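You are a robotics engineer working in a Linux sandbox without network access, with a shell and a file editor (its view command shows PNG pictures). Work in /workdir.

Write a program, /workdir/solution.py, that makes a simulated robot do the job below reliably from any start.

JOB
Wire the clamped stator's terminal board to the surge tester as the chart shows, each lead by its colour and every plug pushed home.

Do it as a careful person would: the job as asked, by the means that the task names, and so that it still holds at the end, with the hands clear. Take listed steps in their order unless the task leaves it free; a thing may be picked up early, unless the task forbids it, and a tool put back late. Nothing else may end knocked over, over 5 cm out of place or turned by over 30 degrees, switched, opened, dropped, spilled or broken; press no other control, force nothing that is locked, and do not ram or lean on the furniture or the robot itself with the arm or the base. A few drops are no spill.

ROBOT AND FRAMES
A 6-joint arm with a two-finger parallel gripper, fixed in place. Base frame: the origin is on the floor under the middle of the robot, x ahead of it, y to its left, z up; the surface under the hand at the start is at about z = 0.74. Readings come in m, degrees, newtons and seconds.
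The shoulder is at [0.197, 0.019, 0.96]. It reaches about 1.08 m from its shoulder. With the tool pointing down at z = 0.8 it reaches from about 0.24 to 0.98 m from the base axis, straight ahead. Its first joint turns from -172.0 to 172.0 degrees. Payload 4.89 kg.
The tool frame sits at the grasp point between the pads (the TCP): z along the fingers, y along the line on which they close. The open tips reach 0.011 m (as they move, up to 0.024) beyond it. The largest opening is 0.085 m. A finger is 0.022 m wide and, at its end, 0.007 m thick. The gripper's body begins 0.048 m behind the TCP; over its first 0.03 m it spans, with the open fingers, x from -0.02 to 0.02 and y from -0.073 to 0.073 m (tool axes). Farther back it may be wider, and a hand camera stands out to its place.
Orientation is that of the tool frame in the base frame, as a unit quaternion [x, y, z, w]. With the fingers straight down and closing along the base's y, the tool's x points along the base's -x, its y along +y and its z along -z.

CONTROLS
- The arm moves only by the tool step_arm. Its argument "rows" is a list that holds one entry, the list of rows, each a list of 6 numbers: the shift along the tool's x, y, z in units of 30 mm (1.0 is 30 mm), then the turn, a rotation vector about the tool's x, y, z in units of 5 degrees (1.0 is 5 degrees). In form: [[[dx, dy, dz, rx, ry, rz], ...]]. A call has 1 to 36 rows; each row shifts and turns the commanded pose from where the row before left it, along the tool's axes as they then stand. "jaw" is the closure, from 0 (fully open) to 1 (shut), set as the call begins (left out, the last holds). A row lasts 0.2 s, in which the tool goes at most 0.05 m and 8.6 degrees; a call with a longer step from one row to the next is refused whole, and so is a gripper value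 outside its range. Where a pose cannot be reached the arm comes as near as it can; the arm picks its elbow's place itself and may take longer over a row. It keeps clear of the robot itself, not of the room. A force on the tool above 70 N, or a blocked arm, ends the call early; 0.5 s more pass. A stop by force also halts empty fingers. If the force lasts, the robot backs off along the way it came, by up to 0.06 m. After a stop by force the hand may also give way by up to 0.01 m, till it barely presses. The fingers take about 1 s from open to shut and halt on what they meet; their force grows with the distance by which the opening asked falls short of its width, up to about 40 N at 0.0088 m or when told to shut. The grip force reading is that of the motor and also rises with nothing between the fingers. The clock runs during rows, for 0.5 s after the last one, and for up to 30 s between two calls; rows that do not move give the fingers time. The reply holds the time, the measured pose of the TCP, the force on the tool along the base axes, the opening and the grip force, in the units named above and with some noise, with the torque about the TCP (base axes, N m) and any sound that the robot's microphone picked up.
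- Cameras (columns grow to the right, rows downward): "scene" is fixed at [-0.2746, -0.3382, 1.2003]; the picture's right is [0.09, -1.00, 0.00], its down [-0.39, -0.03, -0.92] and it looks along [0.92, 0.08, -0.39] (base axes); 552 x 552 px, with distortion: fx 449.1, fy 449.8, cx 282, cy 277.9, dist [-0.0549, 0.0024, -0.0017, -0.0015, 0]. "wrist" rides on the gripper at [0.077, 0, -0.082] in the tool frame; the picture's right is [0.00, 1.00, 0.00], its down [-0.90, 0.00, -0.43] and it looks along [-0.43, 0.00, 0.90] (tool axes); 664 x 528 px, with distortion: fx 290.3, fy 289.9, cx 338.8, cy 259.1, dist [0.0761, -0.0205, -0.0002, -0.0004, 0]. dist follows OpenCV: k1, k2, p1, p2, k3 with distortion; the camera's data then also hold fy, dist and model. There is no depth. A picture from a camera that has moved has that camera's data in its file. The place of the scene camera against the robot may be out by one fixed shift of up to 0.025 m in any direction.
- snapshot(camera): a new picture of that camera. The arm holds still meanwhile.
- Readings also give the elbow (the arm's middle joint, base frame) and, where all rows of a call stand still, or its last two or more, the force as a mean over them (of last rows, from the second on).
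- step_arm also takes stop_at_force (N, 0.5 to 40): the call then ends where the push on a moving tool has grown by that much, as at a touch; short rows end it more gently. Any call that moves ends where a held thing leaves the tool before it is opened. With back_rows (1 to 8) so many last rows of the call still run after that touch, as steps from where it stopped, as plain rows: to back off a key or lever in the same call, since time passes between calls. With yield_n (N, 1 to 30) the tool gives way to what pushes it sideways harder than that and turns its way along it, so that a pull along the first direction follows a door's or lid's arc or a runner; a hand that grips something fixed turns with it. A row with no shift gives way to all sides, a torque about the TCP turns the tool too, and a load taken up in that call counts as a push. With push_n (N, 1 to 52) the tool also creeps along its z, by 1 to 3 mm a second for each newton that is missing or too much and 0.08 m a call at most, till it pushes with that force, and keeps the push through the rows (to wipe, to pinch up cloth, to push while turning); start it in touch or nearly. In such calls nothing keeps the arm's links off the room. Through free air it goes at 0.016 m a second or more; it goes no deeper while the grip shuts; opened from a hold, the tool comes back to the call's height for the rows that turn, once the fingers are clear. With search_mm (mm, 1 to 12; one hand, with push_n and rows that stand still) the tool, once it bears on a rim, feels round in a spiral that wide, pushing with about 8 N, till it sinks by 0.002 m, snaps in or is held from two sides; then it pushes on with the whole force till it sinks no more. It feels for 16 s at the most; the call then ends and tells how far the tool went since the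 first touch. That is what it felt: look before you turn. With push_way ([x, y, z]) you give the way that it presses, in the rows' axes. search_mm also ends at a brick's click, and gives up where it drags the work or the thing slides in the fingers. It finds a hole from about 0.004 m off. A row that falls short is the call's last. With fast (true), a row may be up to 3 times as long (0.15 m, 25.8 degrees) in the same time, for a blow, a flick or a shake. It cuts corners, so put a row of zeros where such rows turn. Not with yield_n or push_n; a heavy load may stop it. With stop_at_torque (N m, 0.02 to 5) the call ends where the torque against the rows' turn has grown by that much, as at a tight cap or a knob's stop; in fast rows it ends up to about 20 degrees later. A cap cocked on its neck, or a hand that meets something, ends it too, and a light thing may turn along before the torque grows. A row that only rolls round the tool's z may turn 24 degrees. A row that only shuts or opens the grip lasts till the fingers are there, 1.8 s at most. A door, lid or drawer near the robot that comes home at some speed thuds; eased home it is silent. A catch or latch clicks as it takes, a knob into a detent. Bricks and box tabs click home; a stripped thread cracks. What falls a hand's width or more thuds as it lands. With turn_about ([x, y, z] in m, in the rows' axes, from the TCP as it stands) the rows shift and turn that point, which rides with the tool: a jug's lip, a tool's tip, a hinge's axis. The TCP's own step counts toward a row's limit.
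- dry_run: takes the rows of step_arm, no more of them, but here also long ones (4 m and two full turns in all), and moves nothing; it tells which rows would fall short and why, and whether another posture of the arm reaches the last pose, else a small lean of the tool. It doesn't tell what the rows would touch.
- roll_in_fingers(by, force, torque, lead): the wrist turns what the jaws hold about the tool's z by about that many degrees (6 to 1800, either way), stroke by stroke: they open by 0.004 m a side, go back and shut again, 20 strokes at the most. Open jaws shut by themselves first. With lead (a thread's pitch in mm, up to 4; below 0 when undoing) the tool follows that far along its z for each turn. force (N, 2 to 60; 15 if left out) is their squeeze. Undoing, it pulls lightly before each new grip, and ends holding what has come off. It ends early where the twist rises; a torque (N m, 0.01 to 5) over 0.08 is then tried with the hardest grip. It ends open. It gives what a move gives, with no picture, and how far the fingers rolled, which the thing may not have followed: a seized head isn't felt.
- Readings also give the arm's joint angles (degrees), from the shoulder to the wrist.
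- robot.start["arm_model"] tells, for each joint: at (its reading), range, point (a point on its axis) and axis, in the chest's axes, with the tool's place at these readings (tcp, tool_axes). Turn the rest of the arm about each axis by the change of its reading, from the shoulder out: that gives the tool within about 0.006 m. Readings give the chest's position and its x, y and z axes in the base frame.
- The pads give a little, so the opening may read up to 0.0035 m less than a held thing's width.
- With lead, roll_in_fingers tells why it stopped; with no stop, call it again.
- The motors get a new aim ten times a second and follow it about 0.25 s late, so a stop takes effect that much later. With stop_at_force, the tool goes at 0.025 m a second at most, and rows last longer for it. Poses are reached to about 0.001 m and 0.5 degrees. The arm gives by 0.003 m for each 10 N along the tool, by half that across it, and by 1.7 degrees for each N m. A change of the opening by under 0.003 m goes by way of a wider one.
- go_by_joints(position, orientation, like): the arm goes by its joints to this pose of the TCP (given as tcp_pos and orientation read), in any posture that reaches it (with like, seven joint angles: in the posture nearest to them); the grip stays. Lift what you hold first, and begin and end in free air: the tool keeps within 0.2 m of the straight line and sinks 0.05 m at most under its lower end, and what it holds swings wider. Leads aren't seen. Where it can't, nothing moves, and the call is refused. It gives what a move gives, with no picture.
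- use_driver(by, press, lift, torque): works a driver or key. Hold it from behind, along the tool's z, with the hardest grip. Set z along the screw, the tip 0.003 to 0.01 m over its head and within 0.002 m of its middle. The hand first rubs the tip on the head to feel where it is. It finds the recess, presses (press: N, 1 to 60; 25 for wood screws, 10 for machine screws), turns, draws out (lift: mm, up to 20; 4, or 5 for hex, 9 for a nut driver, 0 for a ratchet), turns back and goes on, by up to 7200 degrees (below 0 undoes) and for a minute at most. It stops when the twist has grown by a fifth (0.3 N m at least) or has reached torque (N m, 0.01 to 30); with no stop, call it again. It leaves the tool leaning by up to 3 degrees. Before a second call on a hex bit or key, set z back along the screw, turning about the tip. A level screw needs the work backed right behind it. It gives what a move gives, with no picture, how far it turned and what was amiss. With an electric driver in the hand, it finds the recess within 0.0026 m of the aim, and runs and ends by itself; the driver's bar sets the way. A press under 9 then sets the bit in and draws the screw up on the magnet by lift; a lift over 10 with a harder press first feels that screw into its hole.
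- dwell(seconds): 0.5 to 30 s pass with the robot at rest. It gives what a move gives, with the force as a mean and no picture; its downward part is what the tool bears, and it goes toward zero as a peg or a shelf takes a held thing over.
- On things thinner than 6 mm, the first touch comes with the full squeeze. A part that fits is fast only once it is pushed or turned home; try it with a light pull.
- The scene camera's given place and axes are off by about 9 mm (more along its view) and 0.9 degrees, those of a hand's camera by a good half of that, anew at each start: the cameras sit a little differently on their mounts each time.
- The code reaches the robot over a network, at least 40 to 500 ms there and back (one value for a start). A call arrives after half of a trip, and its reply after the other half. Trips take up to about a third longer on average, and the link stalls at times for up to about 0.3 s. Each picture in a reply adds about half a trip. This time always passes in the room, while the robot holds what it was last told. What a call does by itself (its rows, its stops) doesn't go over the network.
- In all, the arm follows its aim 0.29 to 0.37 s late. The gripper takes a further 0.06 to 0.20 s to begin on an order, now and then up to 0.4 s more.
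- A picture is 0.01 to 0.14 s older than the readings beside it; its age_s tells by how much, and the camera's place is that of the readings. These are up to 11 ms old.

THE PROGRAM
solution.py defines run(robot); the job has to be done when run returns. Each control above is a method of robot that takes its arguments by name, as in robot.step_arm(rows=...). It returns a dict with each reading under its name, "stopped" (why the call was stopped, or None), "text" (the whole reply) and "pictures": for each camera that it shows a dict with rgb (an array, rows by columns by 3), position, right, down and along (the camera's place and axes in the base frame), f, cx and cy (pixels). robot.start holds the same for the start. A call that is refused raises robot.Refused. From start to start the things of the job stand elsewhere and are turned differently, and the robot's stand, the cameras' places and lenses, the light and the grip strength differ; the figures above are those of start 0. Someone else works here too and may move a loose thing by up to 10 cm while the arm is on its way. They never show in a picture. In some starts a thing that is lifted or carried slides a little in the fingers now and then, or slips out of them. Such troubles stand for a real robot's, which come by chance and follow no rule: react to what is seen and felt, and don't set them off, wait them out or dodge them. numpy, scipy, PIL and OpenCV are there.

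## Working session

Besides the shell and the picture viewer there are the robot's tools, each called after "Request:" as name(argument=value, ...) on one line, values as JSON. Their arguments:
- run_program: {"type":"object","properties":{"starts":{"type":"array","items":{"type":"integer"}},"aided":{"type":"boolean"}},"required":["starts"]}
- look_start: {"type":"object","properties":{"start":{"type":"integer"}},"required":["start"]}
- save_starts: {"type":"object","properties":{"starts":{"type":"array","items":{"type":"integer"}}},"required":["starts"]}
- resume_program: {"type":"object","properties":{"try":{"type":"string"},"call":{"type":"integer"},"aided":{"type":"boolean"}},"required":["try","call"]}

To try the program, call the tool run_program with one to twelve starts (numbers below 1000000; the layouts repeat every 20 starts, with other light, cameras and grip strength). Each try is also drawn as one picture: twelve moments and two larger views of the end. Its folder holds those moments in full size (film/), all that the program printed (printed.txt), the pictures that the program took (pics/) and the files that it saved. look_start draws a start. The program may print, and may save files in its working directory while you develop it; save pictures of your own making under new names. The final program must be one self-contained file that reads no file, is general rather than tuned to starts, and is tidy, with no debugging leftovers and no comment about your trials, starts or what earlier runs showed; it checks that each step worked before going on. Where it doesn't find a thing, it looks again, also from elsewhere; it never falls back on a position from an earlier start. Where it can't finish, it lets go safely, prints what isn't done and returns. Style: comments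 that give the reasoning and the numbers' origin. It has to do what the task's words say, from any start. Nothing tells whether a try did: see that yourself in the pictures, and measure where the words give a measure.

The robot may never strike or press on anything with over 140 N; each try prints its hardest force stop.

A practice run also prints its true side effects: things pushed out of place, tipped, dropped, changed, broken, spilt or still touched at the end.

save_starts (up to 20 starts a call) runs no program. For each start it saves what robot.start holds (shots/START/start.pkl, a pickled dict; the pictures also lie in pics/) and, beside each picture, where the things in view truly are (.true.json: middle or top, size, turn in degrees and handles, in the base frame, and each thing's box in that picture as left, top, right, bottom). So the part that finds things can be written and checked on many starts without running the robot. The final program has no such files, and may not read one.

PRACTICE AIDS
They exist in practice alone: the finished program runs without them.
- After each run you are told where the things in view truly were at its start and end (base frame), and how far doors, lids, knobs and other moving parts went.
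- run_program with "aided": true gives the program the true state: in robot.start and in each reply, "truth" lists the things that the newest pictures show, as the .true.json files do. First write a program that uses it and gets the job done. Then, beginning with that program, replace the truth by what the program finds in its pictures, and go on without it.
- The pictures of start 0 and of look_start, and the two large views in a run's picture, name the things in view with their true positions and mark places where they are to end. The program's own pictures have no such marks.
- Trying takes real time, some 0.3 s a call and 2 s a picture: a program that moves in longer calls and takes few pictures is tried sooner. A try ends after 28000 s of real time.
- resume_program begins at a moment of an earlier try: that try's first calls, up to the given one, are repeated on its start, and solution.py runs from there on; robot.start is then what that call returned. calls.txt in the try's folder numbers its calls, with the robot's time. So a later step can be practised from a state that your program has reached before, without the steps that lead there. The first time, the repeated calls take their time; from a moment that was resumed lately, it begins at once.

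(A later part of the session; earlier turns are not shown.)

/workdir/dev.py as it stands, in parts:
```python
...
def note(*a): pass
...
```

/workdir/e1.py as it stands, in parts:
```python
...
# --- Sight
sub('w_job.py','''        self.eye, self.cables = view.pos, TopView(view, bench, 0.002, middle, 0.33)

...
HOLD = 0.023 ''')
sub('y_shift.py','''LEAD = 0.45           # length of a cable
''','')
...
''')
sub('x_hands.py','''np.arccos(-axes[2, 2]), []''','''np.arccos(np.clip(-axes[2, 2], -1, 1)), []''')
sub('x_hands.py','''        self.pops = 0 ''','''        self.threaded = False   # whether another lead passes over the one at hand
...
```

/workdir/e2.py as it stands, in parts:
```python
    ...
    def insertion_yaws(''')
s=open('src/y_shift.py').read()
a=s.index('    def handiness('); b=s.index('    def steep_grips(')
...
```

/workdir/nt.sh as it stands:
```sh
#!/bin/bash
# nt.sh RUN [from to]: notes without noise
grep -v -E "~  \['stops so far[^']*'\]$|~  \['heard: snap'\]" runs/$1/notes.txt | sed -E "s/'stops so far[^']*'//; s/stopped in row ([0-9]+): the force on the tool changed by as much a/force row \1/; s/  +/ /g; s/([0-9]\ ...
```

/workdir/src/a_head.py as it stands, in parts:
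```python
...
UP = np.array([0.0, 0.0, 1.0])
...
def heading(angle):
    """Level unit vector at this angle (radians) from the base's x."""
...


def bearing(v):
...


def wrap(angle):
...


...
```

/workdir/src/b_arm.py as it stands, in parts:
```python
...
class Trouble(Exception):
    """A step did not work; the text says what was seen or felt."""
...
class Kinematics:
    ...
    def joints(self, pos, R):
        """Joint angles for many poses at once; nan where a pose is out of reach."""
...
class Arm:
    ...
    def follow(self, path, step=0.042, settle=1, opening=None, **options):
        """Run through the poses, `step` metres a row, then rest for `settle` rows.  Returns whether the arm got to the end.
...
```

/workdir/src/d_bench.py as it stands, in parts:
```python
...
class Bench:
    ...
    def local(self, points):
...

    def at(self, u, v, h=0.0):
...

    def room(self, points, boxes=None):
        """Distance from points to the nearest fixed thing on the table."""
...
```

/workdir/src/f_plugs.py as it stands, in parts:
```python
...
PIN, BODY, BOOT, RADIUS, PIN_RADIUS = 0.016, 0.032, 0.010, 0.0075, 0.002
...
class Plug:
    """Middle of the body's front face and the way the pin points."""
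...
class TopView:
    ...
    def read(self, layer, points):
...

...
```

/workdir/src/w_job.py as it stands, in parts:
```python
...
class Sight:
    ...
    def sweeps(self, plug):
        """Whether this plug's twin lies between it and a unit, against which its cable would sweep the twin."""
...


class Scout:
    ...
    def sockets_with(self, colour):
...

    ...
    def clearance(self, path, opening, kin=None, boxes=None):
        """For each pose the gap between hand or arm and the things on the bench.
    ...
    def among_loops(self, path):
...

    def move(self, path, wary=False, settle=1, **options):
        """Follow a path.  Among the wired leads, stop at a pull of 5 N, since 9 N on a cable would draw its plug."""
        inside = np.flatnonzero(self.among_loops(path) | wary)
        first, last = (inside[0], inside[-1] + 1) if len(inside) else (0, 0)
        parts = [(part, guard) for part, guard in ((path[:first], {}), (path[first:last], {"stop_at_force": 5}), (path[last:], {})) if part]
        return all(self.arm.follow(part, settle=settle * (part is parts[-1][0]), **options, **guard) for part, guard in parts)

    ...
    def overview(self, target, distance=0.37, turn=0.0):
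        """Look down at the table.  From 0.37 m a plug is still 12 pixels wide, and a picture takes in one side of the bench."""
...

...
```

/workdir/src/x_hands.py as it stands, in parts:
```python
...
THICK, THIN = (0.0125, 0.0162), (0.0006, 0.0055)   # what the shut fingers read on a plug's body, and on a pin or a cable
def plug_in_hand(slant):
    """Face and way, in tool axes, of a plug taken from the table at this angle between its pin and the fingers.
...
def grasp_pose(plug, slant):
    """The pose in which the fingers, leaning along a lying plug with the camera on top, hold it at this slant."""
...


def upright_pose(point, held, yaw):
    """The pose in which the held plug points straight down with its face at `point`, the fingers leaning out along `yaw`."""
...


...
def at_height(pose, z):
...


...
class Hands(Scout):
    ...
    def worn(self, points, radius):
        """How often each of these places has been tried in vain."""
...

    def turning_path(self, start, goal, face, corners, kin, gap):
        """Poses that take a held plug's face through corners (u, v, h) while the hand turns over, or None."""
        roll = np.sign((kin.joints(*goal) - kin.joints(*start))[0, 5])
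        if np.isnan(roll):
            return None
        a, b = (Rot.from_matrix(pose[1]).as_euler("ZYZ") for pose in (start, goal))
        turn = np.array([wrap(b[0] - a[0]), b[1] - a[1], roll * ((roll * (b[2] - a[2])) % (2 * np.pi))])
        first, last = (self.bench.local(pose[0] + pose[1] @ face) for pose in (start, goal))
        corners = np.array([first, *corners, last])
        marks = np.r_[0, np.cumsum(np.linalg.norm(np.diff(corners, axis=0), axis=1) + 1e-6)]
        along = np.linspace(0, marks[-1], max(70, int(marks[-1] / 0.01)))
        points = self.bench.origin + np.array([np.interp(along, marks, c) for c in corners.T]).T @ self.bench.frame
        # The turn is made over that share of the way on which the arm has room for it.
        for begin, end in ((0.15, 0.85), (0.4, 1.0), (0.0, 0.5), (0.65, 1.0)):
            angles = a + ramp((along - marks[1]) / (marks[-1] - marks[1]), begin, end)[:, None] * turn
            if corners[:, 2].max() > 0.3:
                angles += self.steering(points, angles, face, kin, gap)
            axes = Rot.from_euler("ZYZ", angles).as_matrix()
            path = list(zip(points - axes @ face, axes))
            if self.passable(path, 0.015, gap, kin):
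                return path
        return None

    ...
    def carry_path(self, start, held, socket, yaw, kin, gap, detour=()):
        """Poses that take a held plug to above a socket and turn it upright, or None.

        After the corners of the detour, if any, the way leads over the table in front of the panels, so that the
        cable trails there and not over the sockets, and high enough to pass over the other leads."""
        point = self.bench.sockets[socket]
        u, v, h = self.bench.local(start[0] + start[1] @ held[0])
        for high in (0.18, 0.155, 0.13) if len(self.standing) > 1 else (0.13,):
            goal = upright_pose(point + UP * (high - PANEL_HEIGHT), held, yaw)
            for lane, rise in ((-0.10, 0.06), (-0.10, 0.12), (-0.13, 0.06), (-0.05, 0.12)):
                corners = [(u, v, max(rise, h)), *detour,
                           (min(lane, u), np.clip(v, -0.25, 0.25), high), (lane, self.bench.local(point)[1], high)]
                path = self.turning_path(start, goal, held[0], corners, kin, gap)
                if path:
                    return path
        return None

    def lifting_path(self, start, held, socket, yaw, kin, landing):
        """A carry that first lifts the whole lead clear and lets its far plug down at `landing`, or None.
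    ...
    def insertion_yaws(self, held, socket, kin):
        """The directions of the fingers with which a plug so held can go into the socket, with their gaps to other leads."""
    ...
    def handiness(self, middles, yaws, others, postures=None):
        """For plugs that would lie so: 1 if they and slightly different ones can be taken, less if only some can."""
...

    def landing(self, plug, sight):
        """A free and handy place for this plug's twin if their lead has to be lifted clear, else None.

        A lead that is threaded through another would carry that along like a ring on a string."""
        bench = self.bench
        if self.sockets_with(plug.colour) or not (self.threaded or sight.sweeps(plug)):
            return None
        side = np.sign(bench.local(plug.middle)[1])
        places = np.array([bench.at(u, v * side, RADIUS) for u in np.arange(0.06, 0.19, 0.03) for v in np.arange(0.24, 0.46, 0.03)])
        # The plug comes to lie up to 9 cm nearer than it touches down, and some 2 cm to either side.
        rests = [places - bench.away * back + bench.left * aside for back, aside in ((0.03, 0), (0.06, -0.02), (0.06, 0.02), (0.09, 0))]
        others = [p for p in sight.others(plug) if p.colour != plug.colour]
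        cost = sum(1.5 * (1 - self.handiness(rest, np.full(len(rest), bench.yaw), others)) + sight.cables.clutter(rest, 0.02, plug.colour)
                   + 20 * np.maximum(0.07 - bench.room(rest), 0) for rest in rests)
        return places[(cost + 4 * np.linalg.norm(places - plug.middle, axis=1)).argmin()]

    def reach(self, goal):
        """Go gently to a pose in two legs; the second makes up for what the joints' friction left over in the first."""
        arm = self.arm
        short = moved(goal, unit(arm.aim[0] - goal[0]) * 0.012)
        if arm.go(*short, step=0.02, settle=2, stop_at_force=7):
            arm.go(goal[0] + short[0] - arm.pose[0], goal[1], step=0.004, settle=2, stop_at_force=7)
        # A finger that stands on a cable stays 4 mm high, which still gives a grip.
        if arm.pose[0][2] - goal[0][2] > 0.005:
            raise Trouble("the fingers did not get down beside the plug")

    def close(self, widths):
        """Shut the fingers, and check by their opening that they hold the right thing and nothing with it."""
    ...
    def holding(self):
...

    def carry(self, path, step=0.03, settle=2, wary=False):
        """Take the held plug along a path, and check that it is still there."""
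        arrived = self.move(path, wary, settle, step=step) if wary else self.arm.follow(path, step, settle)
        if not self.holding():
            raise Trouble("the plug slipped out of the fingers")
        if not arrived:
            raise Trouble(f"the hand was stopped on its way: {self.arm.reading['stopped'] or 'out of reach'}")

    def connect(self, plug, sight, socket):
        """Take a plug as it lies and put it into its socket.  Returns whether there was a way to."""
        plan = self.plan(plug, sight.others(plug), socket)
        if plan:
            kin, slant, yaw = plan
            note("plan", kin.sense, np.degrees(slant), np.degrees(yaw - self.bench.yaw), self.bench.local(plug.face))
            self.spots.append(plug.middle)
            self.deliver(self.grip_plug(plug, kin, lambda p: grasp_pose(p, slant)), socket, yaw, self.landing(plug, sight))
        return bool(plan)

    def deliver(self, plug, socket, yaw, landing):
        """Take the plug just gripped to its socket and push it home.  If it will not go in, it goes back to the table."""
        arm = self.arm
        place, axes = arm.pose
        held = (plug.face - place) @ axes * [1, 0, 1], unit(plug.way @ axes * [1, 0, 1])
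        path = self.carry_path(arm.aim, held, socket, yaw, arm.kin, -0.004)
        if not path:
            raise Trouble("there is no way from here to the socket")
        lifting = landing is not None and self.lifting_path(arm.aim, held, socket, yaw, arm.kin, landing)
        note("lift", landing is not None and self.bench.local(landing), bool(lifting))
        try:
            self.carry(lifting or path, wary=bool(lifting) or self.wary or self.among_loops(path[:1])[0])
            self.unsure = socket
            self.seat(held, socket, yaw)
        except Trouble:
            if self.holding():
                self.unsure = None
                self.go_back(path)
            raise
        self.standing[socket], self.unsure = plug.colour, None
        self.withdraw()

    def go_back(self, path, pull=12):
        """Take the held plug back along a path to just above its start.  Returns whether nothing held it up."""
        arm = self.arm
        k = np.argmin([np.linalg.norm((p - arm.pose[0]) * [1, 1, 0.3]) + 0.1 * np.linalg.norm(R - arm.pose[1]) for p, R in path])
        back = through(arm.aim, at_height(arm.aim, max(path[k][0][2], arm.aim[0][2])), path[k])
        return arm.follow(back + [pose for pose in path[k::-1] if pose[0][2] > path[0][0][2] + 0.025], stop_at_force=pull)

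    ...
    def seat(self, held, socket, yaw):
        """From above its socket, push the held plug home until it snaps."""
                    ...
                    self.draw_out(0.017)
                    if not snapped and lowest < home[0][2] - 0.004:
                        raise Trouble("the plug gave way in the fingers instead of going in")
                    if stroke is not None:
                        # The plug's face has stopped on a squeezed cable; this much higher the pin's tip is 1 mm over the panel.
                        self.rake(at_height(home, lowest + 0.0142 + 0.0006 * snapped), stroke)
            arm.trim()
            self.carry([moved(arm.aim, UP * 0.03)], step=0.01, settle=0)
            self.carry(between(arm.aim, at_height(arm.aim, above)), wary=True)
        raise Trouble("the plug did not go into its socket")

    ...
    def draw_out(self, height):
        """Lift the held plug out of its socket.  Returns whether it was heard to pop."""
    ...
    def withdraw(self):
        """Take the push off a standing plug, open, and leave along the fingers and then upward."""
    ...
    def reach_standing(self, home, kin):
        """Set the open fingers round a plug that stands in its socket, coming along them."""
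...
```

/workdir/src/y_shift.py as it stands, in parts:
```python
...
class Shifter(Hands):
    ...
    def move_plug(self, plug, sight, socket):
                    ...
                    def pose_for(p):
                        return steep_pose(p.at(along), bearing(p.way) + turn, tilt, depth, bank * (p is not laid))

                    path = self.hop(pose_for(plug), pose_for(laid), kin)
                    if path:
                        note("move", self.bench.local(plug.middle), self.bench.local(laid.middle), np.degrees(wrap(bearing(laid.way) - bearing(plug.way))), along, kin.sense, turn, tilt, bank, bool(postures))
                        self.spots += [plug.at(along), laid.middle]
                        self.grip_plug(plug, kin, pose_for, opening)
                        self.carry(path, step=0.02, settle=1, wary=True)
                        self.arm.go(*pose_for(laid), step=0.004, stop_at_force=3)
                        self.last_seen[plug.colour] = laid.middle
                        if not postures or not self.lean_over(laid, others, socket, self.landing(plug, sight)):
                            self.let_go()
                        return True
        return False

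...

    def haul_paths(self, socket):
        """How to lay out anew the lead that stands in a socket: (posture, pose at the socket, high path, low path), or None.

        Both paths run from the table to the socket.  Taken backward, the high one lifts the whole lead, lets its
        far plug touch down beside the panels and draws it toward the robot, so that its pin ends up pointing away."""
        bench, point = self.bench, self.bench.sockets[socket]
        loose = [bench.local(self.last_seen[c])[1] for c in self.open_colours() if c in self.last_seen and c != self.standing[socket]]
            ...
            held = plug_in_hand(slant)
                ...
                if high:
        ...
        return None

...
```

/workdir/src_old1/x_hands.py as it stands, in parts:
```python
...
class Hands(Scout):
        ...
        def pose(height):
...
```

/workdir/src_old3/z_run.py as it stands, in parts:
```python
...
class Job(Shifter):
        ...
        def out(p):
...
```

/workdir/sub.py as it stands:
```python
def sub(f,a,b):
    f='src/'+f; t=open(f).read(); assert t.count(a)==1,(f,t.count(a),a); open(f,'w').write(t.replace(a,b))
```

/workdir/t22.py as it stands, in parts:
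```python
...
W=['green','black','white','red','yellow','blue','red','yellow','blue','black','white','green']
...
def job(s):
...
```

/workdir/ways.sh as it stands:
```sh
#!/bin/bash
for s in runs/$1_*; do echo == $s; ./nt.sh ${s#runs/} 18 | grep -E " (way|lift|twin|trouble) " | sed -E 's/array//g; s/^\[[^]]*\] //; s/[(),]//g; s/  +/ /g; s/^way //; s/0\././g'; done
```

Request:
run_program(starts=[110,121,208,116,56,46], aided=true)

```text
start 110: the program ran to its end; ended at 228 s after 67 calls; force stops 0; side effects: none; picture: runs/028_start110/film.png
truly, at the start (base frame, m): red test lead middle [0.81, -0.013, 0.743]; red plug middle [0.927, -0.068, 0.747], turned -102.0 degrees; red plug middle [0.918, -0.104, 0.747], turned -102.0 degrees; yellow test lead middle [0.311, -0.316, 0.743]; yellow plug middle [0.44, -0.371, 0.747], turned -121.0 degrees; yellow plug middle [0.42, -0.404, 0.747], turned -121.0 degrees; blue test lead middle [0.603, 0.104, 0.743]; blue plug middle [0.723, 0.032, 0.747], turned -129.0 degrees; blue plug middle [0.699, 0.003, 0.747], turned -129.0 degrees; black test lead middle [0.249, -0.548, 0.743]; black plug middle [0.389, -0.565, 0.747], turned -105.0 degrees; black plug middle [0.379, -0.602, 0.747], turned -105.0 degrees; white test lead middle [0.871, 0.127, 0.743]; white plug middle [0.974, 0.032, 0.747], turned -140.0 degrees; white plug middle [0.945, 0.007, 0.747], turned -140.0 degrees; green test lead middle [0.335, -0.405, 0.743]
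truly, at the end (base frame, m): red test lead middle [0.81, -0.014, 0.743]; red plug middle [0.927, -0.068, 0.747], turned -102.0 degrees; red plug middle [0.918, -0.104, 0.747], turned -102.0 degrees; yellow test lead middle [0.378, -0.295, 0.775]; yellow plug middle [0.497, -0.232, 0.793], turned -12.0 degrees; yellow plug middle [0.327, -0.483, 0.748], turned 167.0 degrees; blue test lead middle [0.635, 0.028, 0.777]; blue plug middle [0.561, -0.096, 0.793], turned 97.0 degrees; blue plug middle [0.822, 0.019, 0.748], turned -135.0 degrees; black test lead middle [0.25, -0.549, 0.743]; black plug middle [0.389, -0.565, 0.748], turned -100.0 degrees; black plug middle [0.379, -0.602, 0.747], turned -105.0 degrees; white test lead middle [0.871, 0.127, 0.743]; white plug middle [0.974, 0.032, 0.747], turned -140.0 degrees; white plug middle [0.945, 0.007, 0.747], turned -140.0 degrees; green test lead middle [0.335, -0.405, 0.743]
Not done: no lead is wired

start 121: the program ran to its end; ended at 239 s after 69 calls; force stops 0; side effects: none; picture: runs/028_start121/film.png
truly, at the start (base frame, m): red test lead middle [0.848, 0.123, 0.743]; red plug middle [0.965, 0.046, 0.747], turned -131.0 degrees; red plug middle [0.94, 0.017, 0.747], turned -131.0 degrees; yellow test lead middle [0.477, -0.312, 0.743]; yellow plug middle [0.595, -0.388, 0.747], turned -131.0 degrees; yellow plug middle [0.57, -0.417, 0.747], turned -131.0 degrees; blue test lead middle [0.874, 0.012, 0.743]; blue plug middle [0.992, -0.064, 0.747], turned -131.0 degrees; blue plug middle [0.967, -0.093, 0.747], turned -131.0 degrees; black test lead middle [0.389, -0.41, 0.746]; black plug middle [0.446, -0.537, 0.748], turned 19.0 degrees; black plug middle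 [0.398, -0.547, 0.748], turned 2.0 degrees; white test lead middle [1.034, 0.107, 0.743]; white plug middle [1.117, -0.006, 0.747], turned -152.0 degrees; white plug middle [1.083, -0.024, 0.747], turned -152.0 degrees; green test lead middle [0.372, -0.436, 0.747]
truly, at the end (base frame, m): red test lead middle [0.848, 0.123, 0.743]; red plug middle [0.966, 0.047, 0.747], turned -131.0 degrees; red plug middle [0.94, 0.017, 0.748], turned -131.0 degrees; yellow test lead middle [0.509, -0.283, 0.776]; yellow plug middle [0.638, -0.233, 0.793], turned -12.0 degrees; yellow plug middle [0.509, -0.451, 0.748], turned -141.0 degrees; blue test lead middle [0.808, 0.002, 0.781]; blue plug middle [1.01, 0.03, 0.749], turned -75.0 degrees; blue plug middle [0.702, -0.095, 0.793], turned 89.0 degrees; black test lead middle [0.389, -0.41, 0.746]; black plug middle [0.447, -0.538, 0.748], turned 21.0 degrees; black plug middle [0.398, -0.547, 0.748], turned 2.0 degrees; white test lead middle [1.034, 0.107, 0.743]; white plug middle [1.117, -0.006, 0.747], turned -152.0 degrees; white plug middle [1.083, -0.024, 0.747], turned -152.0 degrees; green test lead middle [0.372, -0.437, 0.747]
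Not done: no lead is wired

start 208: the program ran to its end; ended at 313 s after 91 calls; force stops 0; side effects: none; picture: runs/028_start208/film.png
truly, at the start (base frame, m): red test lead middle [0.851, -0.001, 0.743]; red plug middle [0.988, -0.03, 0.747], turned -110.0 degrees; red plug middle [0.975, -0.066, 0.747], turned -110.0 degrees; yellow test lead middle [0.41, -0.301, 0.743]; yellow plug middle [0.529, -0.375, 0.747], turned -130.0 degrees; yellow plug middle [0.505, -0.405, 0.747], turned -130.0 degrees; blue test lead middle [0.771, -0.016, 0.744]; blue plug middle [0.893, -0.069, 0.747], turned -108.0 degrees; blue plug middle [0.881, -0.106, 0.747], turned -108.0 degrees; black test lead middle [0.414, -0.426, 0.743]; black plug middle [0.522, -0.516, 0.747], turned -138.0 degrees; black plug middle [0.494, -0.542, 0.747], turned -138.0 degrees; white test lead middle [0.909, 0.179, 0.743]; white plug middle [1.01, 0.081, 0.747], turned -142.0 degrees; white plug middle [0.98, 0.058, 0.747], turned -142.0 degrees; green test lead middle [0.293, -0.294, 0.743]
truly, at the end (base frame, m): red test lead middle [0.854, 0.003, 0.743]; red plug middle [0.984, -0.043, 0.748], turned -110.0 degrees; red plug middle [0.975, -0.066, 0.748], turned -110.0 degrees; yellow test lead middle [0.523, -0.365, 0.783]; yellow plug middle [0.405, -0.52, 0.748], turned 157.0 degrees; yellow plug middle [0.567, -0.233, 0.793], turned -6.0 degrees; blue test lead middle [0.751, -0.012, 0.778]; blue plug middle [0.956, -0.014, 0.748], turned -81.0 degrees; blue plug middle [0.631, -0.095, 0.793], turned 92.0 degrees; black test lead middle [0.414, -0.426, 0.743]; black plug middle [0.522, -0.516, 0.747], turned -138.0 degrees; black plug middle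 [0.494, -0.542, 0.747], turned -138.0 degrees; white test lead middle [0.909, 0.179, 0.743]; white plug middle [1.01, 0.081, 0.747], turned -142.0 degrees; white plug middle [0.981, 0.057, 0.747], turned -143.0 degrees; green test lead middle [0.293, -0.294, 0.743]
Not done: no lead is wired

start 116: the program ran to its end; ended at 244 s after 68 calls; force stops 0; side effects: none; picture: runs/028_start116/film.png
truly, at the start (base frame, m): red test lead middle [0.688, -0.219, 0.743]; red plug middle [0.807, -0.291, 0.747], turned -129.0 degrees; red plug middle [0.784, -0.321, 0.747], turned -129.0 degrees; yellow test lead middle [0.183, -0.534, 0.743]; yellow plug middle [0.314, -0.582, 0.747], turned -118.0 degrees; yellow plug middle [0.299, -0.615, 0.748], turned -118.0 degrees; blue test lead middle [0.629, -0.264, 0.743]; blue plug middle [0.736, -0.354, 0.747], turned -138.0 degrees; blue plug middle [0.708, -0.38, 0.747], turned -138.0 degrees; black test lead middle [0.278, -0.688, 0.743]; black plug middle [0.332, -0.818, 0.747], turned -165.0 degrees; black plug middle [0.295, -0.828, 0.747], turned -165.0 degrees; white test lead middle [0.699, -0.025, 0.743]; white plug middle [0.809, -0.113, 0.747], turned -136.0 degrees; white plug middle [0.781, -0.139, 0.747], turned -136.0 degrees; green test lead middle [0.257, -0.606, 0.745]
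truly, at the end (base frame, m): red test lead middle [0.688, -0.219, 0.743]; red plug middle [0.807, -0.291, 0.747], turned -129.0 degrees; red plug middle [0.784, -0.321, 0.747], turned -129.0 degrees; yellow test lead middle [0.257, -0.544, 0.776]; yellow plug middle [0.391, -0.48, 0.793], turned -6.0 degrees; yellow plug middle [0.186, -0.729, 0.748], turned 169.0 degrees; blue test lead middle [0.559, -0.22, 0.79]; blue plug middle [0.454, -0.343, 0.793], turned 96.0 degrees; blue plug middle [0.761, -0.177, 0.748], turned 95.0 degrees; black test lead middle [0.275, -0.688, 0.743]; black plug middle [0.331, -0.816, 0.748], turned -165.0 degrees; black plug middle [0.295, -0.828, 0.747], turned -165.0 degrees; white test lead middle [0.699, -0.025, 0.743]; white plug middle [0.809, -0.113, 0.747], turned -136.0 degrees; white plug middle [0.781, -0.139, 0.747], turned -136.0 degrees; green test lead middle [0.268, -0.571, 0.744]
Not done: no lead is wired

start 56: the program ran to its end; ended at 227 s after 67 calls; force stops 0; side effects: none; picture: runs/028_start56/film.png
truly, at the start (base frame, m): red test lead middle [0.688, -0.219, 0.743]; red plug middle [0.807, -0.291, 0.747], turned -129.0 degrees; red plug middle [0.784, -0.321, 0.747], turned -129.0 degrees; yellow test lead middle [0.183, -0.534, 0.743]; yellow plug middle [0.314, -0.582, 0.747], turned -118.0 degrees; yellow plug middle [0.299, -0.615, 0.748], turned -118.0 degrees; blue test lead middle [0.629, -0.264, 0.743]; blue plug middle [0.736, -0.354, 0.747], turned -138.0 degrees; blue plug middle [0.708, -0.38, 0.747], turned -138.0 degrees; black test lead middle [0.278, -0.688, 0.743]; black plug middle [0.332, -0.818, 0.747], turned -165.0 degrees; black plug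 middle [0.295, -0.828, 0.747], turned -165.0 degrees; white test lead middle [0.699, -0.025, 0.743]; white plug middle [0.809, -0.113, 0.747], turned -136.0 degrees; white plug middle [0.781, -0.139, 0.747], turned -136.0 degrees; green test lead middle [0.257, -0.606, 0.745]
truly, at the end (base frame, m): red test lead middle [0.688, -0.219, 0.743]; red plug middle [0.807, -0.291, 0.747], turned -129.0 degrees; red plug middle [0.784, -0.321, 0.747], turned -129.0 degrees; yellow test lead middle [0.256, -0.547, 0.776]; yellow plug middle [0.391, -0.48, 0.793], turned -14.0 degrees; yellow plug middle [0.19, -0.735, 0.748], turned 168.0 degrees; blue test lead middle [0.561, -0.222, 0.79]; blue plug middle [0.454, -0.343, 0.793], turned 95.0 degrees; blue plug middle [0.762, -0.182, 0.748], turned 94.0 degrees; black test lead middle [0.276, -0.689, 0.743]; black plug middle [0.332, -0.818, 0.747], turned -165.0 degrees; black plug middle [0.295, -0.828, 0.747], turned -165.0 degrees; white test lead middle [0.699, -0.025, 0.743]; white plug middle [0.809, -0.113, 0.747], turned -136.0 degrees; white plug middle [0.781, -0.139, 0.747], turned -136.0 degrees; green test lead middle [0.269, -0.569, 0.744]
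Not done: no lead is wired

start 46: the program ran to its end; ended at 241 s after 67 calls; force stops 0; side effects: none; picture: runs/028_start46/film.png
truly, at the start (base frame, m): red test lead middle [0.806, 0.098, 0.743]; red plug middle [0.847, -0.036, 0.747], turned -171.0 degrees; red plug middle [0.809, -0.042, 0.747], turned -171.0 degrees; yellow test lead middle [0.275, -0.368, 0.743]; yellow plug middle [0.405, -0.418, 0.747], turned -119.0 degrees; yellow plug middle [0.387, -0.452, 0.747], turned -119.0 degrees; blue test lead middle [0.657, -0.039, 0.743]; blue plug middle [0.782, -0.102, 0.747], turned -125.0 degrees; blue plug middle [0.76, -0.134, 0.747], turned -125.0 degrees; black test lead middle [0.241, -0.593, 0.743]; black plug middle [0.369, -0.652, 0.747], turned -123.0 degrees; black plug middle [0.348, -0.684, 0.747], turned -123.0 degrees; white test lead middle [0.932, 0.029, 0.743]; white plug middle [0.976, -0.104, 0.747], turned -170.0 degrees; white plug middle [0.938, -0.111, 0.747], turned -170.0 degrees; green test lead middle [0.365, -0.565, 0.743]
truly, at the end (base frame, m): red test lead middle [0.806, 0.098, 0.743]; red plug middle [0.847, -0.036, 0.747], turned -171.0 degrees; red plug middle [0.809, -0.042, 0.747], turned -171.0 degrees; yellow test lead middle [0.421, -0.406, 0.776]; yellow plug middle [0.532, -0.338, 0.793], turned -5.0 degrees; yellow plug middle [0.408, -0.597, 0.748], turned -176.0 degrees; blue test lead middle [0.661, -0.113, 0.785]; blue plug middle [0.596, -0.202, 0.793], turned 86.0 degrees; blue plug middle [0.817, -0.179, 0.748], turned 63.0 degrees; black test lead middle [0.241, -0.593, 0.743]; black plug middle [0.369, -0.652, 0.747], turned -123.0 degrees; black plug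 middle [0.348, -0.684, 0.747], turned -123.0 degrees; white test lead middle [0.932, 0.029, 0.743]; white plug middle [0.976, -0.104, 0.747], turned -170.0 degrees; white plug middle [0.938, -0.111, 0.747], turned -170.0 degrees; green test lead middle [0.365, -0.566, 0.743]
Not done: no lead is wired
```

```bash
cd /workdir; ./ways.sh 028
```

```text
== runs/028_start110
lift [.06 .36 .007] True
twin blue [.08 .31 .01] 1 True
lift [ .12 -.39 .007] True
twin yellow [ .08 -.39 .01] -58 True
== runs/028_start116
lift [.15 .36 .007] True
twin blue [.07 .38 .01] 50 True
lift [ .06 -.36 .007] True
twin yellow [ .06 -.41 .01] -56 True
== runs/028_start121
lift [.09 .36 .007] True
twin blue [.1 .35 .01] 50 True
lift [ .09 -.27 .007] True
twin yellow [ .09 -.34 .01] 0 False
== runs/028_start208
trouble the fingers closed to 6.8 mm not on what they were meant for alone
lift [.06 .36 .007] True
twin blue [.14 .33 .01] 54 False
lift [ .15 -.42 .007] True
twin yellow [ .11 -.41 .01] -67 True
== runs/028_start46
lift [.18 .27 .007] True
twin blue [.11 .22 .01] 19 False
lift [ .12 -.3 .007] True
twin yellow [ .12 -.36 .01] -42 True
== runs/028_start56
lift [.15 .36 .007] True
twin blue [.08 .38 .01] 49 True
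lift [ .06 -.36 .007] True
twin yellow [ .06 -.41 .01] -57 True
```

```bash
cd /workdir && for f in $(grep -l "\] haul " runs/0{17,18,19,20,21,22,23}_start*/notes.txt); do r=$(echo $f | cut -d/ -f2); echo "== $r"; ./nt.sh $r | grep -A9 -B3 "\] haul " | grep -E "==|haul|force|trouble|pop|stopp" | cut -c1-110; done | head -120
```

```text
== 017_start53
[296 p62 t982.1] == blue 8 draw_cable 1 0
[296 p62 t982.1] == blue 8 connect 1 0
[296 p62 t982.1] == blue blue haul 1 0
[296 p62 t982.1] haul blue -1 [0.005 0.27 0.022] 0.0
[301 p62 t1014.8] ~ force row 7 []
[301 p62 t1014.8] trouble the fingers did not get down beside the plug
[307 p64 t1037.7] == blue 8 connect 1 1
[307 p64 t1037.7] == blue 8 move_plug 1 1
[307 p64 t1037.7] == blue 8 draw_cable 1 1
[307 p64 t1037.7] == blue blue haul 1 1
[307 p64 t1037.7] haul blue -1 [0.005 0.27 0.022] 0.0
[313 p64 t1064.3] ~ ['heard: pop']
[314 p64 t1069.0] ~ force row 3 []
[316 p64 t1092.3] ~ force row 8 []
[324 p66 t1115.4] == blue 5 connect 2 2
[324 p66 t1115.4] == blue 5 move_plug 2 2
== 020_start17
[251 p49 t793.7] trouble the plug slipped out of the fingers
[277 p61 t894.1] == white white haul 0 1
[277 p61 t894.1] haul white -1 [0.005 0.27 0.022] 0.0
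[283 p61 t922.5] ~ ['heard: pop']
[284 p61 t930.0] ~ force row 5 []
[285 p61 t939.4] ~ stopped in row 11: the force on the tool changed by as much []
[287 p61 t949.0] ~ stopped in row 17: the force on the tool changed by as much []
[294 p63 t968.2] == white 2 connect 2 2
== 021_start55
[222 p51 t779.7] == white white haul 0 0
[222 p51 t779.7] haul white -1 [0.005 0.27 0.022] 0.0
[228 p51 t804.3] ~ ['heard: pop']
[231 p51 t876.7] ~ stopped in row 10: the force on the tool changed by as much []
[237 p53 t889.7] == white 2 connect 2 1
[264 p58 t978.2] == white 10 move_plug 1 0
[264 p58 t978.2] == white 10 draw_cable 1 0
[264 p58 t978.2] == white white haul 1 0
[264 p58 t978.2] haul white -1 [0.005 0.27 0.022] 0.0
[272 p58 t1013.8] ~ ['heard: pop']
[281 p60 t1098.5] == white 2 connect 2 1
[293 p63 t1146.3] ~ force row 7 []
== 021_start73
[83 p26 t292.5] == blue blue haul 0 0
[83 p26 t292.5] haul blue -1 [0.005 0.27 0.022] 0.0
[89 p26 t317.2] ~ ['heard: pop']
[96 p27 t397.1] == white 2 connect 2 0
== 023_start110
[58 p21 t240.1] == blue blue haul 0 0
[58 p21 t240.1] haul blue -1 [0.005 0.27 0.022] -0.0
[64 p21 t263.7] ~ ['heard: pop']
[67 p21 t335.2] ~ force row 9 []
[85 p29 t372.9] == blue 5 connect 2 1
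[694 p143 t2222.8] == green green haul 0 0
[694 p143 t2222.8] haul green -1 [ 0.007 -0.27 0.025] 40.0
[702 p143 t2251.7] ~ ['heard: pop']
== 023_start111
[548 p99 t1695.5] == red 3 connect 1 3
[548 p99 t1695.5] == red 3 draw_cable 1 3
[548 p99 t1695.5] == red red haul 1 3
[548 p99 t1695.5] haul red -1 [ 0.005 -0.27 0.022] -10.0
[556 p99 t1729.4] ~ ['heard: pop']
[557 p99 t1737.2] ~ force row 5 []
[558 p99 t1745.0] ~ stopped in row 10: the force on the tool changed by as much []
[560 p99 t1752.7] ~ force row 8 []
[564 p99 t1766.0] ~ ['heard: pop']
[628 p121 t1926.0] == black black haul 0 0
[628 p121 t1926.0] haul black -1 [0.005 0.27 0.022] -0.0
[634 p121 t1947.5] ~ ['heard: pop']
== 023_start113
[429 p87 t1367.2] == green green haul 0 0
[429 p87 t1367.2] haul green -1 [0.005 0.27 0.022] -0.0
[435 p87 t1391.4] ~ ['heard: pop']
[523 p109 t1708.5] ~ force row 6 []
[550 p119 t1789.1] == white white haul 0 0
[550 p119 t1789.1] haul white -1 [0.005 0.27 0.022] -0.0
[556 p119 t1812.8] ~ ['heard: pop']
[557 p119 t1828.7] ~ stopped in row 10: the force on the tool changed by as much []
[558 p119 t1859.6] ~ stopped in row 34: the force on the tool passed its limit at ['the forearm leant on somet
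[559 p119 t1860.4] ~ stopped in row 1: the force on the tool passed its limit at []
== 023_start114
[354 p64 t1184.7] == white 10 draw_cable 1 3
[354 p64 t1184.7] == white 10 connect 1 3
[354 p64 t1184.7] == white white haul 1 3
[354 p64 t1184.7] haul white -1 [0.005 0.27 0.022] -0.0
[362 p64 t1220.2] ~ ['heard: pop']
[365 p64 t1292.0] ~ force row 9 []
== 023_start119
[493 p95 t1453.1] == blue blue haul 0 0
[493 p95 t1453.1] haul blue -1 [ 0.005 -0.27 0.022] -10.0
[499 p95 t1473.2] ~ ['heard: pop']
== 023_start120
[523 p113 t1811.8] == green green haul 0 0
[523 p113 t1811.8] haul green -1 [ 0.005 -0.27 0.022] 30.0
[529 p113 t1834.1] ~ ['heard: pop']
[530 p113 t1838.3] ~ stopped in row 2: the held thing left the tool; the commande []
== 023_start121
[58 p21 t247.1] == blue blue haul 0 0
[58 p21 t247.1] haul blue -1 [0.005 0.27 0.022] -10.0
[64 p21 t270.6] ~ ['heard: pop']
[83 p28 t374.3] == red 3 connect 2 0
[251 p63 t970.6] == blue blue haul 0 0
[251 p63 t970.6] haul blue -1 [0.005 0.27 0.022] -10.0
[257 p63 t992.8] ~ ['heard: pop']
[280 p71 t1111.6] == blue 5 connect 2 1
[498 p105 t1873.5] trouble the hand was stopped on its way: out of reach
[500 p105 t1880.7] ~ force row 6 []
[521 p114 t1963.4] == white white haul 0 2
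[521 p114 t1963.4] haul white -1 [0.005 0.27 0.022] 0.0
[527 p114 t1988.8] ~ ['heard: pop']
[530 p114 t2061.0] ~ stopped in row 10: the force on the tool changed by as much []
```

```bash
cd /workdir && cp src_old9/x_hands.py src/x_hands.py && grep -n "wary" src/*.py && python3 - <<'E'
from sub import sub
import re
sub('x_hands.py','''        roll = np.sign((kin.joints(*goal) - kin.joints(*start))[0, 5])
        if np.isnan(roll):
            return None
        a, b = (Rot.from_matrix(pose[1]).as_euler("ZYZ") for pose in (start, goal))
        turn = np.array([wrap(b[0] - a[0]), b[1] - a[1], roll * ((roll * (b[2] - a[2])) % (2 * np.pi))])
''','''        roll = (kin.joints(*goal) - kin.joints(*start))[0, 5]
        if np.isnan(roll):
            return None
        a, b = (Rot.from_matrix(pose[1]).as_euler("ZYZ") for pose in (start, goal))
        turn = np.array([wrap(b[0] - a[0]), b[1] - a[1], roll + wrap(b[2] - a[2] - roll)])
''')
sub('x_hands.py','''                corners = [(u, v, max(rise, h)), *detour,
                           (min(lane, u), np.clip(v, -0.25, 0.25), high), (lane, self.bench.local(point)[1], high)]
''','''                corners = [(u, v, max(rise, h)), *detour]
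                corners += [(min(lane, u), np.clip(corners[-1][1], -0.25, 0.25), high), (lane, self.bench.local(point)[1], high)]
''')
t=open('src/x_hands.py').read()
a=t.index('    def landing(self'); b=t.index('    def reach(self')
t=t[:a]+'''    def landing(self, colour, sight, near):
        """A free and handy place for the far plug of a lifted lead, on the same side of the panels as the place `near`."""
        bench = self.bench
        side = np.sign(bench.local(near)[1])
        places = np.array([bench.at(u, v * side, RADIUS) for u in np.arange(0.06, 0.19, 0.03) for v in np.arange(0.24, 0.43, 0.03)])
        # The plug comes to lie up to 9 cm nearer than the hand was when it touched down, and some 2 cm to either side.
        rests = [places - bench.away * back + bench.left * aside for back, aside in ((0.03, 0), (0.06, -0.02), (0.06, 0.02), (0.09, 0))]
        others = [p for p in sight.plugs + sight.doubtful if p.colour != colour]
        cost = sum(1.5 * (1 - self.handiness(rest, np.full(len(rest), bench.yaw), others)) + sight.cables.clutter(rest, 0.02, colour)
                   + 20 * np.maximum(0.07 - bench.room(rest), 0) for rest in rests)
        return places[(cost + 4 * np.linalg.norm(places - near, axis=1) + self.worn(places, 0.001)).argmin()]

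    def twin_landing(self, plug, sight):
        """Where this plug's twin is to land if their lead has to be lifted clear, else None.

        A lead that is threaded through another would carry that along like a ring on a string."""
        lift = not self.sockets_with(plug.colour) and (self.threaded or sight.sweeps(plug))
        return self.landing(plug.colour, sight, plug.middle) if lift else None

'''+t[b:]
a=t.index('        try:\n            self.carry(lifting or path'); b=t.index('    def go_back(')
t=t[:a]+'''        self.put_in(plug.colour, held, socket, yaw, path, lifting)

    def put_in(self, colour, held, socket, yaw, path, lifting):
        """Carry the held plug along the lifting path, if any, or else the plain one, and push it home.

        If it does not get there or will not go in, it goes back along the plain path to the table."""
        try:
            if lifting:
                # A guarded move is slow, and let down slowly the far plug skates up to 0.25 m on its pin.
                top = max(k for k, (place, _) in enumerate(lifting) if place[2] > self.bench.table + 0.52)
                self.carry(lifting[:top], settle=0, pull=8)
                self.carry(lifting[top:], step=0.042)
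            else:
                self.carry(path, pull=5 if self.wary or self.among_loops(path[:1])[0] else None)
            self.unsure = socket
            self.seat(held, socket, yaw)
        except Trouble:
            if self.holding():
                # A lead that was caught on its way up is not drawn taut a second time.
                caught, self.unsure = lifting and self.unsure is None, None
                self.go_back(path, 4 if caught else 12)
            raise
        self.standing[socket], self.unsure = colour, None
        self.withdraw()

'''+t[b:]
open('src/x_hands.py','w').write(t)
sub('x_hands.py','''"""Take the plug just gripped to its socket and push it home.  If it will not go in, it goes back to the table."""''','''"""Put the plug just gripped into its socket, lifting its lead clear on the way if there is a `landing` for its twin."""''')
sub('x_hands.py','self.landing(plug, sight))','self.twin_landing(plug, sight))')
sub('y_shift.py','self.landing(plug, sight))','self.twin_landing(plug, sight))')
sub('x_hands.py','''    def carry(self, path, step=0.03, settle=2, wary=False):
        """Take the held plug along a path, and check that it is still there."""
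        arrived = self.move(path, wary, settle, step=step) if wary else self.arm.follow(path, step, settle)
''','''    def carry(self, path, step=0.03, settle=2, pull=None):
        """Take the held plug along a path, stopping at this pull if one is given, and check that it is still there."""
        arrived = self.arm.follow(path, step, settle, **{"stop_at_force": pull} if pull else {})
''')
sub('x_hands.py','at_height(arm.aim, above)), wary=True)','at_height(arm.aim, above)), pull=5)')
sub('y_shift.py','settle=1, wary=True)','settle=1, pull=5)')
sub('w_job.py','def move(self, path, wary=False, settle=1, **options):','def move(self, path, settle=1, **options):')
sub('w_job.py','self.among_loops(path) | wary)','self.among_loops(path))')
sub('x_hands.py','''    def go_back(self, path, pull=12):
        """Take the held plug back along a path to just above its start.  Returns whether nothing held it up."""''','''    def go_back(self, path, pull):
        """Take the held plug back along a path to just above its start, unless this pull holds it up."""''')
sub('x_hands.py','        return arm.follow(back + [pose','        arm.follow(back + [pose')
t=open('src/y_shift.py').read()
a=t.index('    def haul_paths(')
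t=t[:a]+'''    def haul_plan(self, socket, landing):
        """How to lift the lead that stands in a socket: (posture, hold, yaw, plain path from the table, lifting path), or None."""
        bench, point = self.bench, self.bench.sockets[socket]
        for u, kin, slant in product((0.04, -0.04), self.arm.postures, np.radians([35, 45])):
            held = plug_in_hand(slant)
            lay = grasp_pose(Plug("", bench.at(u, bench.local(landing)[1], RADIUS), bench.away), slant)
            yaws, gaps = self.insertion_yaws(held, socket, kin)
            costs = [abs(yaw - bench.yaw) - 50 * gap + self.worn(point - 0.05 * heading(yaw), 0.02) for yaw, gap in zip(yaws, gaps)]
            for yaw in yaws[np.argsort(costs)[:3]]:
                path = self.carry_path(lay, held, socket, yaw, kin, 0.002)
                lifting = path and self.lifting_path(upright_pose(point + UP * 0.03, held, yaw), held, socket, yaw, kin, landing)
                if lifting:
                    return kin, held, yaw, path, lifting
        return None

    def haul(self, colour):
        """Pull out a lead's standing plug, lift the lead clear and put the plug in again.  Returns whether there was a way to.

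        That brings the far plug back onto the table from wherever it is.  The near one is not let go meanwhile, since
        the lead's weight kinks the cable behind it."""
        if not self.sockets_with(colour):
            return False
        bench, socket = self.bench, self.sockets_with(colour)[0]
        point = bench.sockets[socket]
        beside = bench.at(0.1, 0.33 * np.sign(bench.local(point)[1]))
        landing = self.landing(colour, self.overview(beside), beside)
        plan = self.haul_plan(socket, landing)
        if not plan:
            return False
        kin, held, yaw, path, lifting = plan
        note("haul", colour, kin.sense, bench.local(landing), np.degrees(yaw - bench.yaw))
        self.spots += [landing, point - 0.05 * heading(yaw)]
        self.reach_standing(upright_pose(point, held, yaw), kin)
        self.close(THICK)
        if not self.draw_out(0.03):
            self.withdraw()
            raise Trouble("the standing plug did not come out")
        del self.standing[socket]
        self.last_seen[colour] = landing
        self.put_in(colour, held, socket, yaw, path, lifting)
        return True
'''
open('src/y_shift.py','w').write(t)
E
cat > t58.py <<'E'
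from t22 import *
from multiprocessing import Pool
class C:
    def clutter(s,p,r,but=None): return np.zeros(len(p))
class S: plugs=[];doubtful=[];cables=C()
def one(s):
    J=job(s); out=[]; t=time.time(); b=J.bench
    for k in range(12):
        J.standing={i:W[i] for i in range(12) if W[i]!=W[k] or i==k}
        side=np.sign(b.local(b.sockets[k])[1]); l=J.landing('red',S,b.at(0.1,0.33*side))
        if k in (0,6): out.append('%s h%.1f'%(b.local(l)[:2].round(2),J.handiness((l-0.06*b.away)[None],np.array([b.yaw]),[])[0]))
        p=J.haul_plan(k,l)
        out.append('--' if not p else '%+d'%p[0].sense)
    return '%2d '%s+' '.join(out)+' %.0f'%(time.time()-t)
for r in Pool(2).map(one,range(20)): print(r)
E
time python3 t58.py
```

```text
src/w_job.py:96:    def move(self, path, wary=False, settle=1, **options):
src/w_job.py:98:        inside = np.flatnonzero(self.among_loops(path) | wary)
src/x_hands.py:56:        self.wary = False       # whether the lead at hand has given trouble, so that it is carried slowly
src/x_hands.py:261:    def carry(self, path, step=0.03, settle=2, wary=False):
src/x_hands.py:263:        arrived = self.move(path, wary, settle, step=step) if wary else self.arm.follow(path, step, settle)
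src/x_hands.py:290:            self.carry(lifting or path, wary=bool(lifting) or self.wary or self.among_loops(path[:1])[0])
src/x_hands.py:364:            self.carry(between(arm.aim, at_height(arm.aim, above)), wary=True)
src/y_shift.py:108:                        self.carry(path, step=0.02, settle=1, wary=True)
src/z_run.py:58:        self.wary = bool(tried)
Still running in the background as job /tmp/bash_jobs.1000/e62b4ecf8ae9 (pid 2505).
```

```bash
cd /workdir; cat /tmp/bash_jobs.1000/e62b4ecf8ae9/stdout | tail -5; cat /tmp/bash_jobs.1000/e62b4ecf8ae9/stderr | tail; kill -- -$(cat /tmp/bash_jobs.1000/e62b4ecf8ae9/pid); cat > t59.py <<'E'
from t22 import *
class C:
    def clutter(s,p,r,but=None): return np.zeros(len(p))
class S: plugs=[];doubtful=[];cables=C()
for s,k in ((0,0),(0,7),(13,2),(13,8)):
    J=job(s); b=J.bench; t=time.time()
    J.standing={i:W[i] for i in range(12) if W[i]!=W[k] or i==k}
    side=np.sign(b.local(b.sockets[k])[1]); l=J.landing('red',S,b.at(0.1,0.33*side))
    held=plug_in_hand(np.radians(35)); kin=J.arm.postures[0]
    yaws,gaps=J.insertion_yaws(held,k,kin); yaw=yaws[np.argmin(abs(yaws-b.yaw)-50*gaps)]
    rec=[]; op=J.passable
    def spy(path,opening,gap,kin=None):
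        q=kin.joints(np.array([p for p,_ in path]),np.array([R for _,R in path]))
        cl=J.clearance(path,opening,kin); bad=np.flatnonzero(cl<=gap)
        if len(bad):
            k=bad[0]; rec.append((len(bad),k,len(path),np.round(b.local(path[k][0]),2),np.round(np.degrees(q[k])),round(cl[k],3)))
        return op(path,opening,gap,kin)
    J.passable=spy
    p=J.lifting_path(upright_pose(b.sockets[k]+UP*0.03,held,yaw),held,k,yaw,kin,l)
    print(s,k,b.local(l),np.degrees(yaw-b.yaw),bool(p),time.time()-t,flush=True)
    for r in sorted(rec,key=lambda r:r[0])[:2]: print('    ',r)
E
timeout 200 python3 t59.py
```

```text
src/x_hands.py:263:        arrived = self.move(path, wary, settle, step=step) if wary else self.arm.follow(path, step, settle)
src/x_hands.py:290:            self.carry(lifting or path, wary=bool(lifting) or self.wary or self.among_loops(path[:1])[0])
src/x_hands.py:364:            self.carry(between(arm.aim, at_height(arm.aim, above)), wary=True)
src/y_shift.py:108:                        self.carry(path, step=0.02, settle=1, wary=True)
src/z_run.py:58:        self.wary = bool(tried)
0 0 [0.09   0.33   0.0075] 0.0 False 42.64402461051941
     (7, np.int64(0), 154, array([0.01, 0.14, 0.1 ]), array([ -21.,   43.,   73.,  -31., -103., -161.]), np.float64(0.001))
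     (7, np.int64(0), 154, array([0.01, 0.14, 0.1 ]), array([ -21.,   43.,   73.,  -31., -103., -161.]), np.float64(0.001))
0 7 [ 0.09   -0.33    0.0075] -10.000000000000002 False 61.59650111198425
     (1, np.int64(0), 159, array([ 0.01, -0.09,  0.1 ]), array([ -43.,   32.,   92.,  -21.,  -96., -171.]), np.float64(0.001))
     (1, np.int64(0), 159, array([ 0.01, -0.09,  0.1 ]), array([ -43.,   32.,   92.,  -21.,  -96., -171.]), np.float64(0.001))
13 2 [0.09   0.33   0.0075] 0.0 False 43.75891947746277
     (1, np.int64(0), 168, array([0.01, 0.05, 0.1 ]), array([  19.,   16.,  118.,  -13., -102., -163.]), np.float64(0.001))
     (1, np.int64(0), 168, array([0.01, 0.05, 0.1 ]), array([  19.,   16.,  118.,  -13., -102., -163.]), np.float64(0.001))
13 8 [ 0.18   -0.39    0.0075] 0.0 False 43.37888169288635
     (1, np.int64(0), 167, array([ 0.01, -0.13,  0.1 ]), array([-20.,   4., 133., -10., -79., 165.]), np.float64(0.001))
     (1, np.int64(0), 167, array([ 0.01, -0.13,  0.1 ]), array([-20.,   4., 133., -10., -79., 165.]), np.float64(0.001))
```

```bash
cd /workdir && sed -i 's/upright_pose(point + UP \* 0.03, held, yaw), held, socket/upright_pose(point + UP * 0.05, held, yaw), held, socket/' src/y_shift.py && sed -i 's/UP\*0.03/UP*0.05/' t59.py && timeout 200 python3 t59.py && sed -i 's/Pool(2).map(one,range(20)): print(r)/Pool(2).imap(one,range(20)): print(r,flush=True)/' t58.py && time timeout 400 python3 t58.py
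```

```text
0 0 [0.09   0.33   0.0075] 0.0 False 41.06906604766846
     (6, np.int64(42), 152, array([-0.01,  0.15,  0.52]), array([  -5.,   30.,   55.,  -10., -158., -176.]), np.float64(-1.0))
     (6, np.int64(42), 152, array([-0.01,  0.15,  0.52]), array([  -5.,   30.,   55.,  -10., -158., -176.]), np.float64(-1.0))
0 7 [ 0.09   -0.33    0.0075] -10.000000000000002 True 0.42347168922424316
13 2 [0.09   0.33   0.0075] 0.0 True 0.3239305019378662
13 8 [ 0.18   -0.39    0.0075] 0.0 True 0.2676961421966553
real	6m40.016s
user	0m0.653s
sys	0m0.080s
```

```bash
cd /workdir && cat > t59.py <<'E'
from t22 import *
from multiprocessing import Pool
class C:
    def clutter(s,p,r,but=None): return np.zeros(len(p))
class S: plugs=[];doubtful=[];cables=C()
def one(a):
    s,k=a
    J=job(s); b=J.bench; t=time.time()
    J.standing={i:W[i] for i in range(12) if W[i]!=W[k] or i==k}
    side=np.sign(b.local(b.sockets[k])[1]); l=J.landing('red',S,b.at(0.1,0.33*side)); tu,tv,_=b.local(l); u,v,_=b.local(b.sockets[k])
    held=plug_in_hand(np.radians(35)); out=[]
    for kin in J.arm.postures:
        yaws,gaps=J.insertion_yaws(held,k,kin); r=''
        for y in b.yaw+np.radians(np.arange(-90,91,10)):
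            if not np.any(np.abs(yaws-y)<0.01): r+=' '; continue
            c=[(u,v,0.3),(u,v,0.6),(tu,tv,0.6),(tu,tv,0.46),(tu-0.2,tv,0.27),(-0.1,0.25*side,0.18),(-0.1,v,0.18)]
            p=J.turning_path(upright_pose(b.sockets[k]+UP*0.05,held,y),upright_pose(b.sockets[k]+UP*0.14,held,y),held[0],c,kin,0.002)
            r+='#' if p else '.'
        out.append(r)
    return '%2d %2d %s %4.0f |%s| %.0f'%(s,k,b.local(l)[:2].round(2),np.degrees(bearing(b.sockets[k]-J.base)-b.yaw),'|'.join(out),time.time()-t)
for r in Pool(2).imap(one,[(s,k) for s in (0,1,6,9,13,14,17) for k in (0,5,7,10)]): print(r,flush=True)
E
time timeout 400 python3 t59.py
```

```text
 0  0 [0.09 0.33]   29 |        ...        |...     ..#        | 11
 0  5 [0.09 0.33]   24 |        .. ....... |..      ..######.. | 23
 0  7 [ 0.09 -0.33]   10 |        # .        |        ###        | 3
 0 10 [ 0.09 -0.33]   11 |        # .        | #      #        ..| 5
 1  0 [0.09 0.3 ]   40 |        ...        |..#     ###        | 4
 1  5 [0.09 0.3 ]   37 |        ...  ..... |..      ########## | 11
 1  7 [ 0.09 -0.33]   24 |        ##         |        ###        | 2
 1 10 [ 0.09 -0.33]   26 |        ##       #.| #      ##       ##| 3
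 6  0 [0.09 0.33]   27 |        ..         |...     ###        | 7
 6  5 [0.09 0.33]   22 |        .. ######. |##      #      ##. | 6
 6  7 [ 0.09 -0.33]    6 |         ..        |        #          | 1
 6 10 [ 0.09 -0.33]    7 | .       ..        | #               ##| 3
 9  0 [0.09 0.33]   30 |        ..         |...     ##         | 7
 9  5 [0.09 0.33]   24 |        .. ####### |..                 | 8
 9  7 [ 0.12 -0.3 ]    5 |         ..        |                   | 1
 9 10 [ 0.12 -0.3 ]    6 | #       ..      . | #               ..| 3
13  0 [0.09 0.33]   39 |        ###        |...     #          | 5
13  5 [0.09 0.33]   34 |        ##. ###### |..                 | 6
13  7 [ 0.18 -0.39]   14 |        . #        |                   | 1
13 10 [ 0.18 -0.39]   16 | .      .        ..| #                 | 2
14  0 [0.09 0.3 ]   52 |        ...        |.##     ###        | 3
14  5 [0.09 0.3 ]   50 |        ..... #### |.#      ####     # | 7
14  7 [ 0.18 -0.39]   35 |        ##.        |                   | 1
14 10 [ 0.18 -0.39]   39 |        ###      ##| #                 | 1
17  0 [0.09 0.33]   39 |        ...        |...     #.#        | 8
17  5 [0.09 0.33]   35 |        ##. ...... |..                 | 5
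17  7 [ 0.18 -0.33]   18 |        . .        |                   | 1
17 10 [ 0.18 -0.33]   20 |        . .        | #                 | 1
real	1m11.159s
user	1m52.745s
sys	0m25.052s
```

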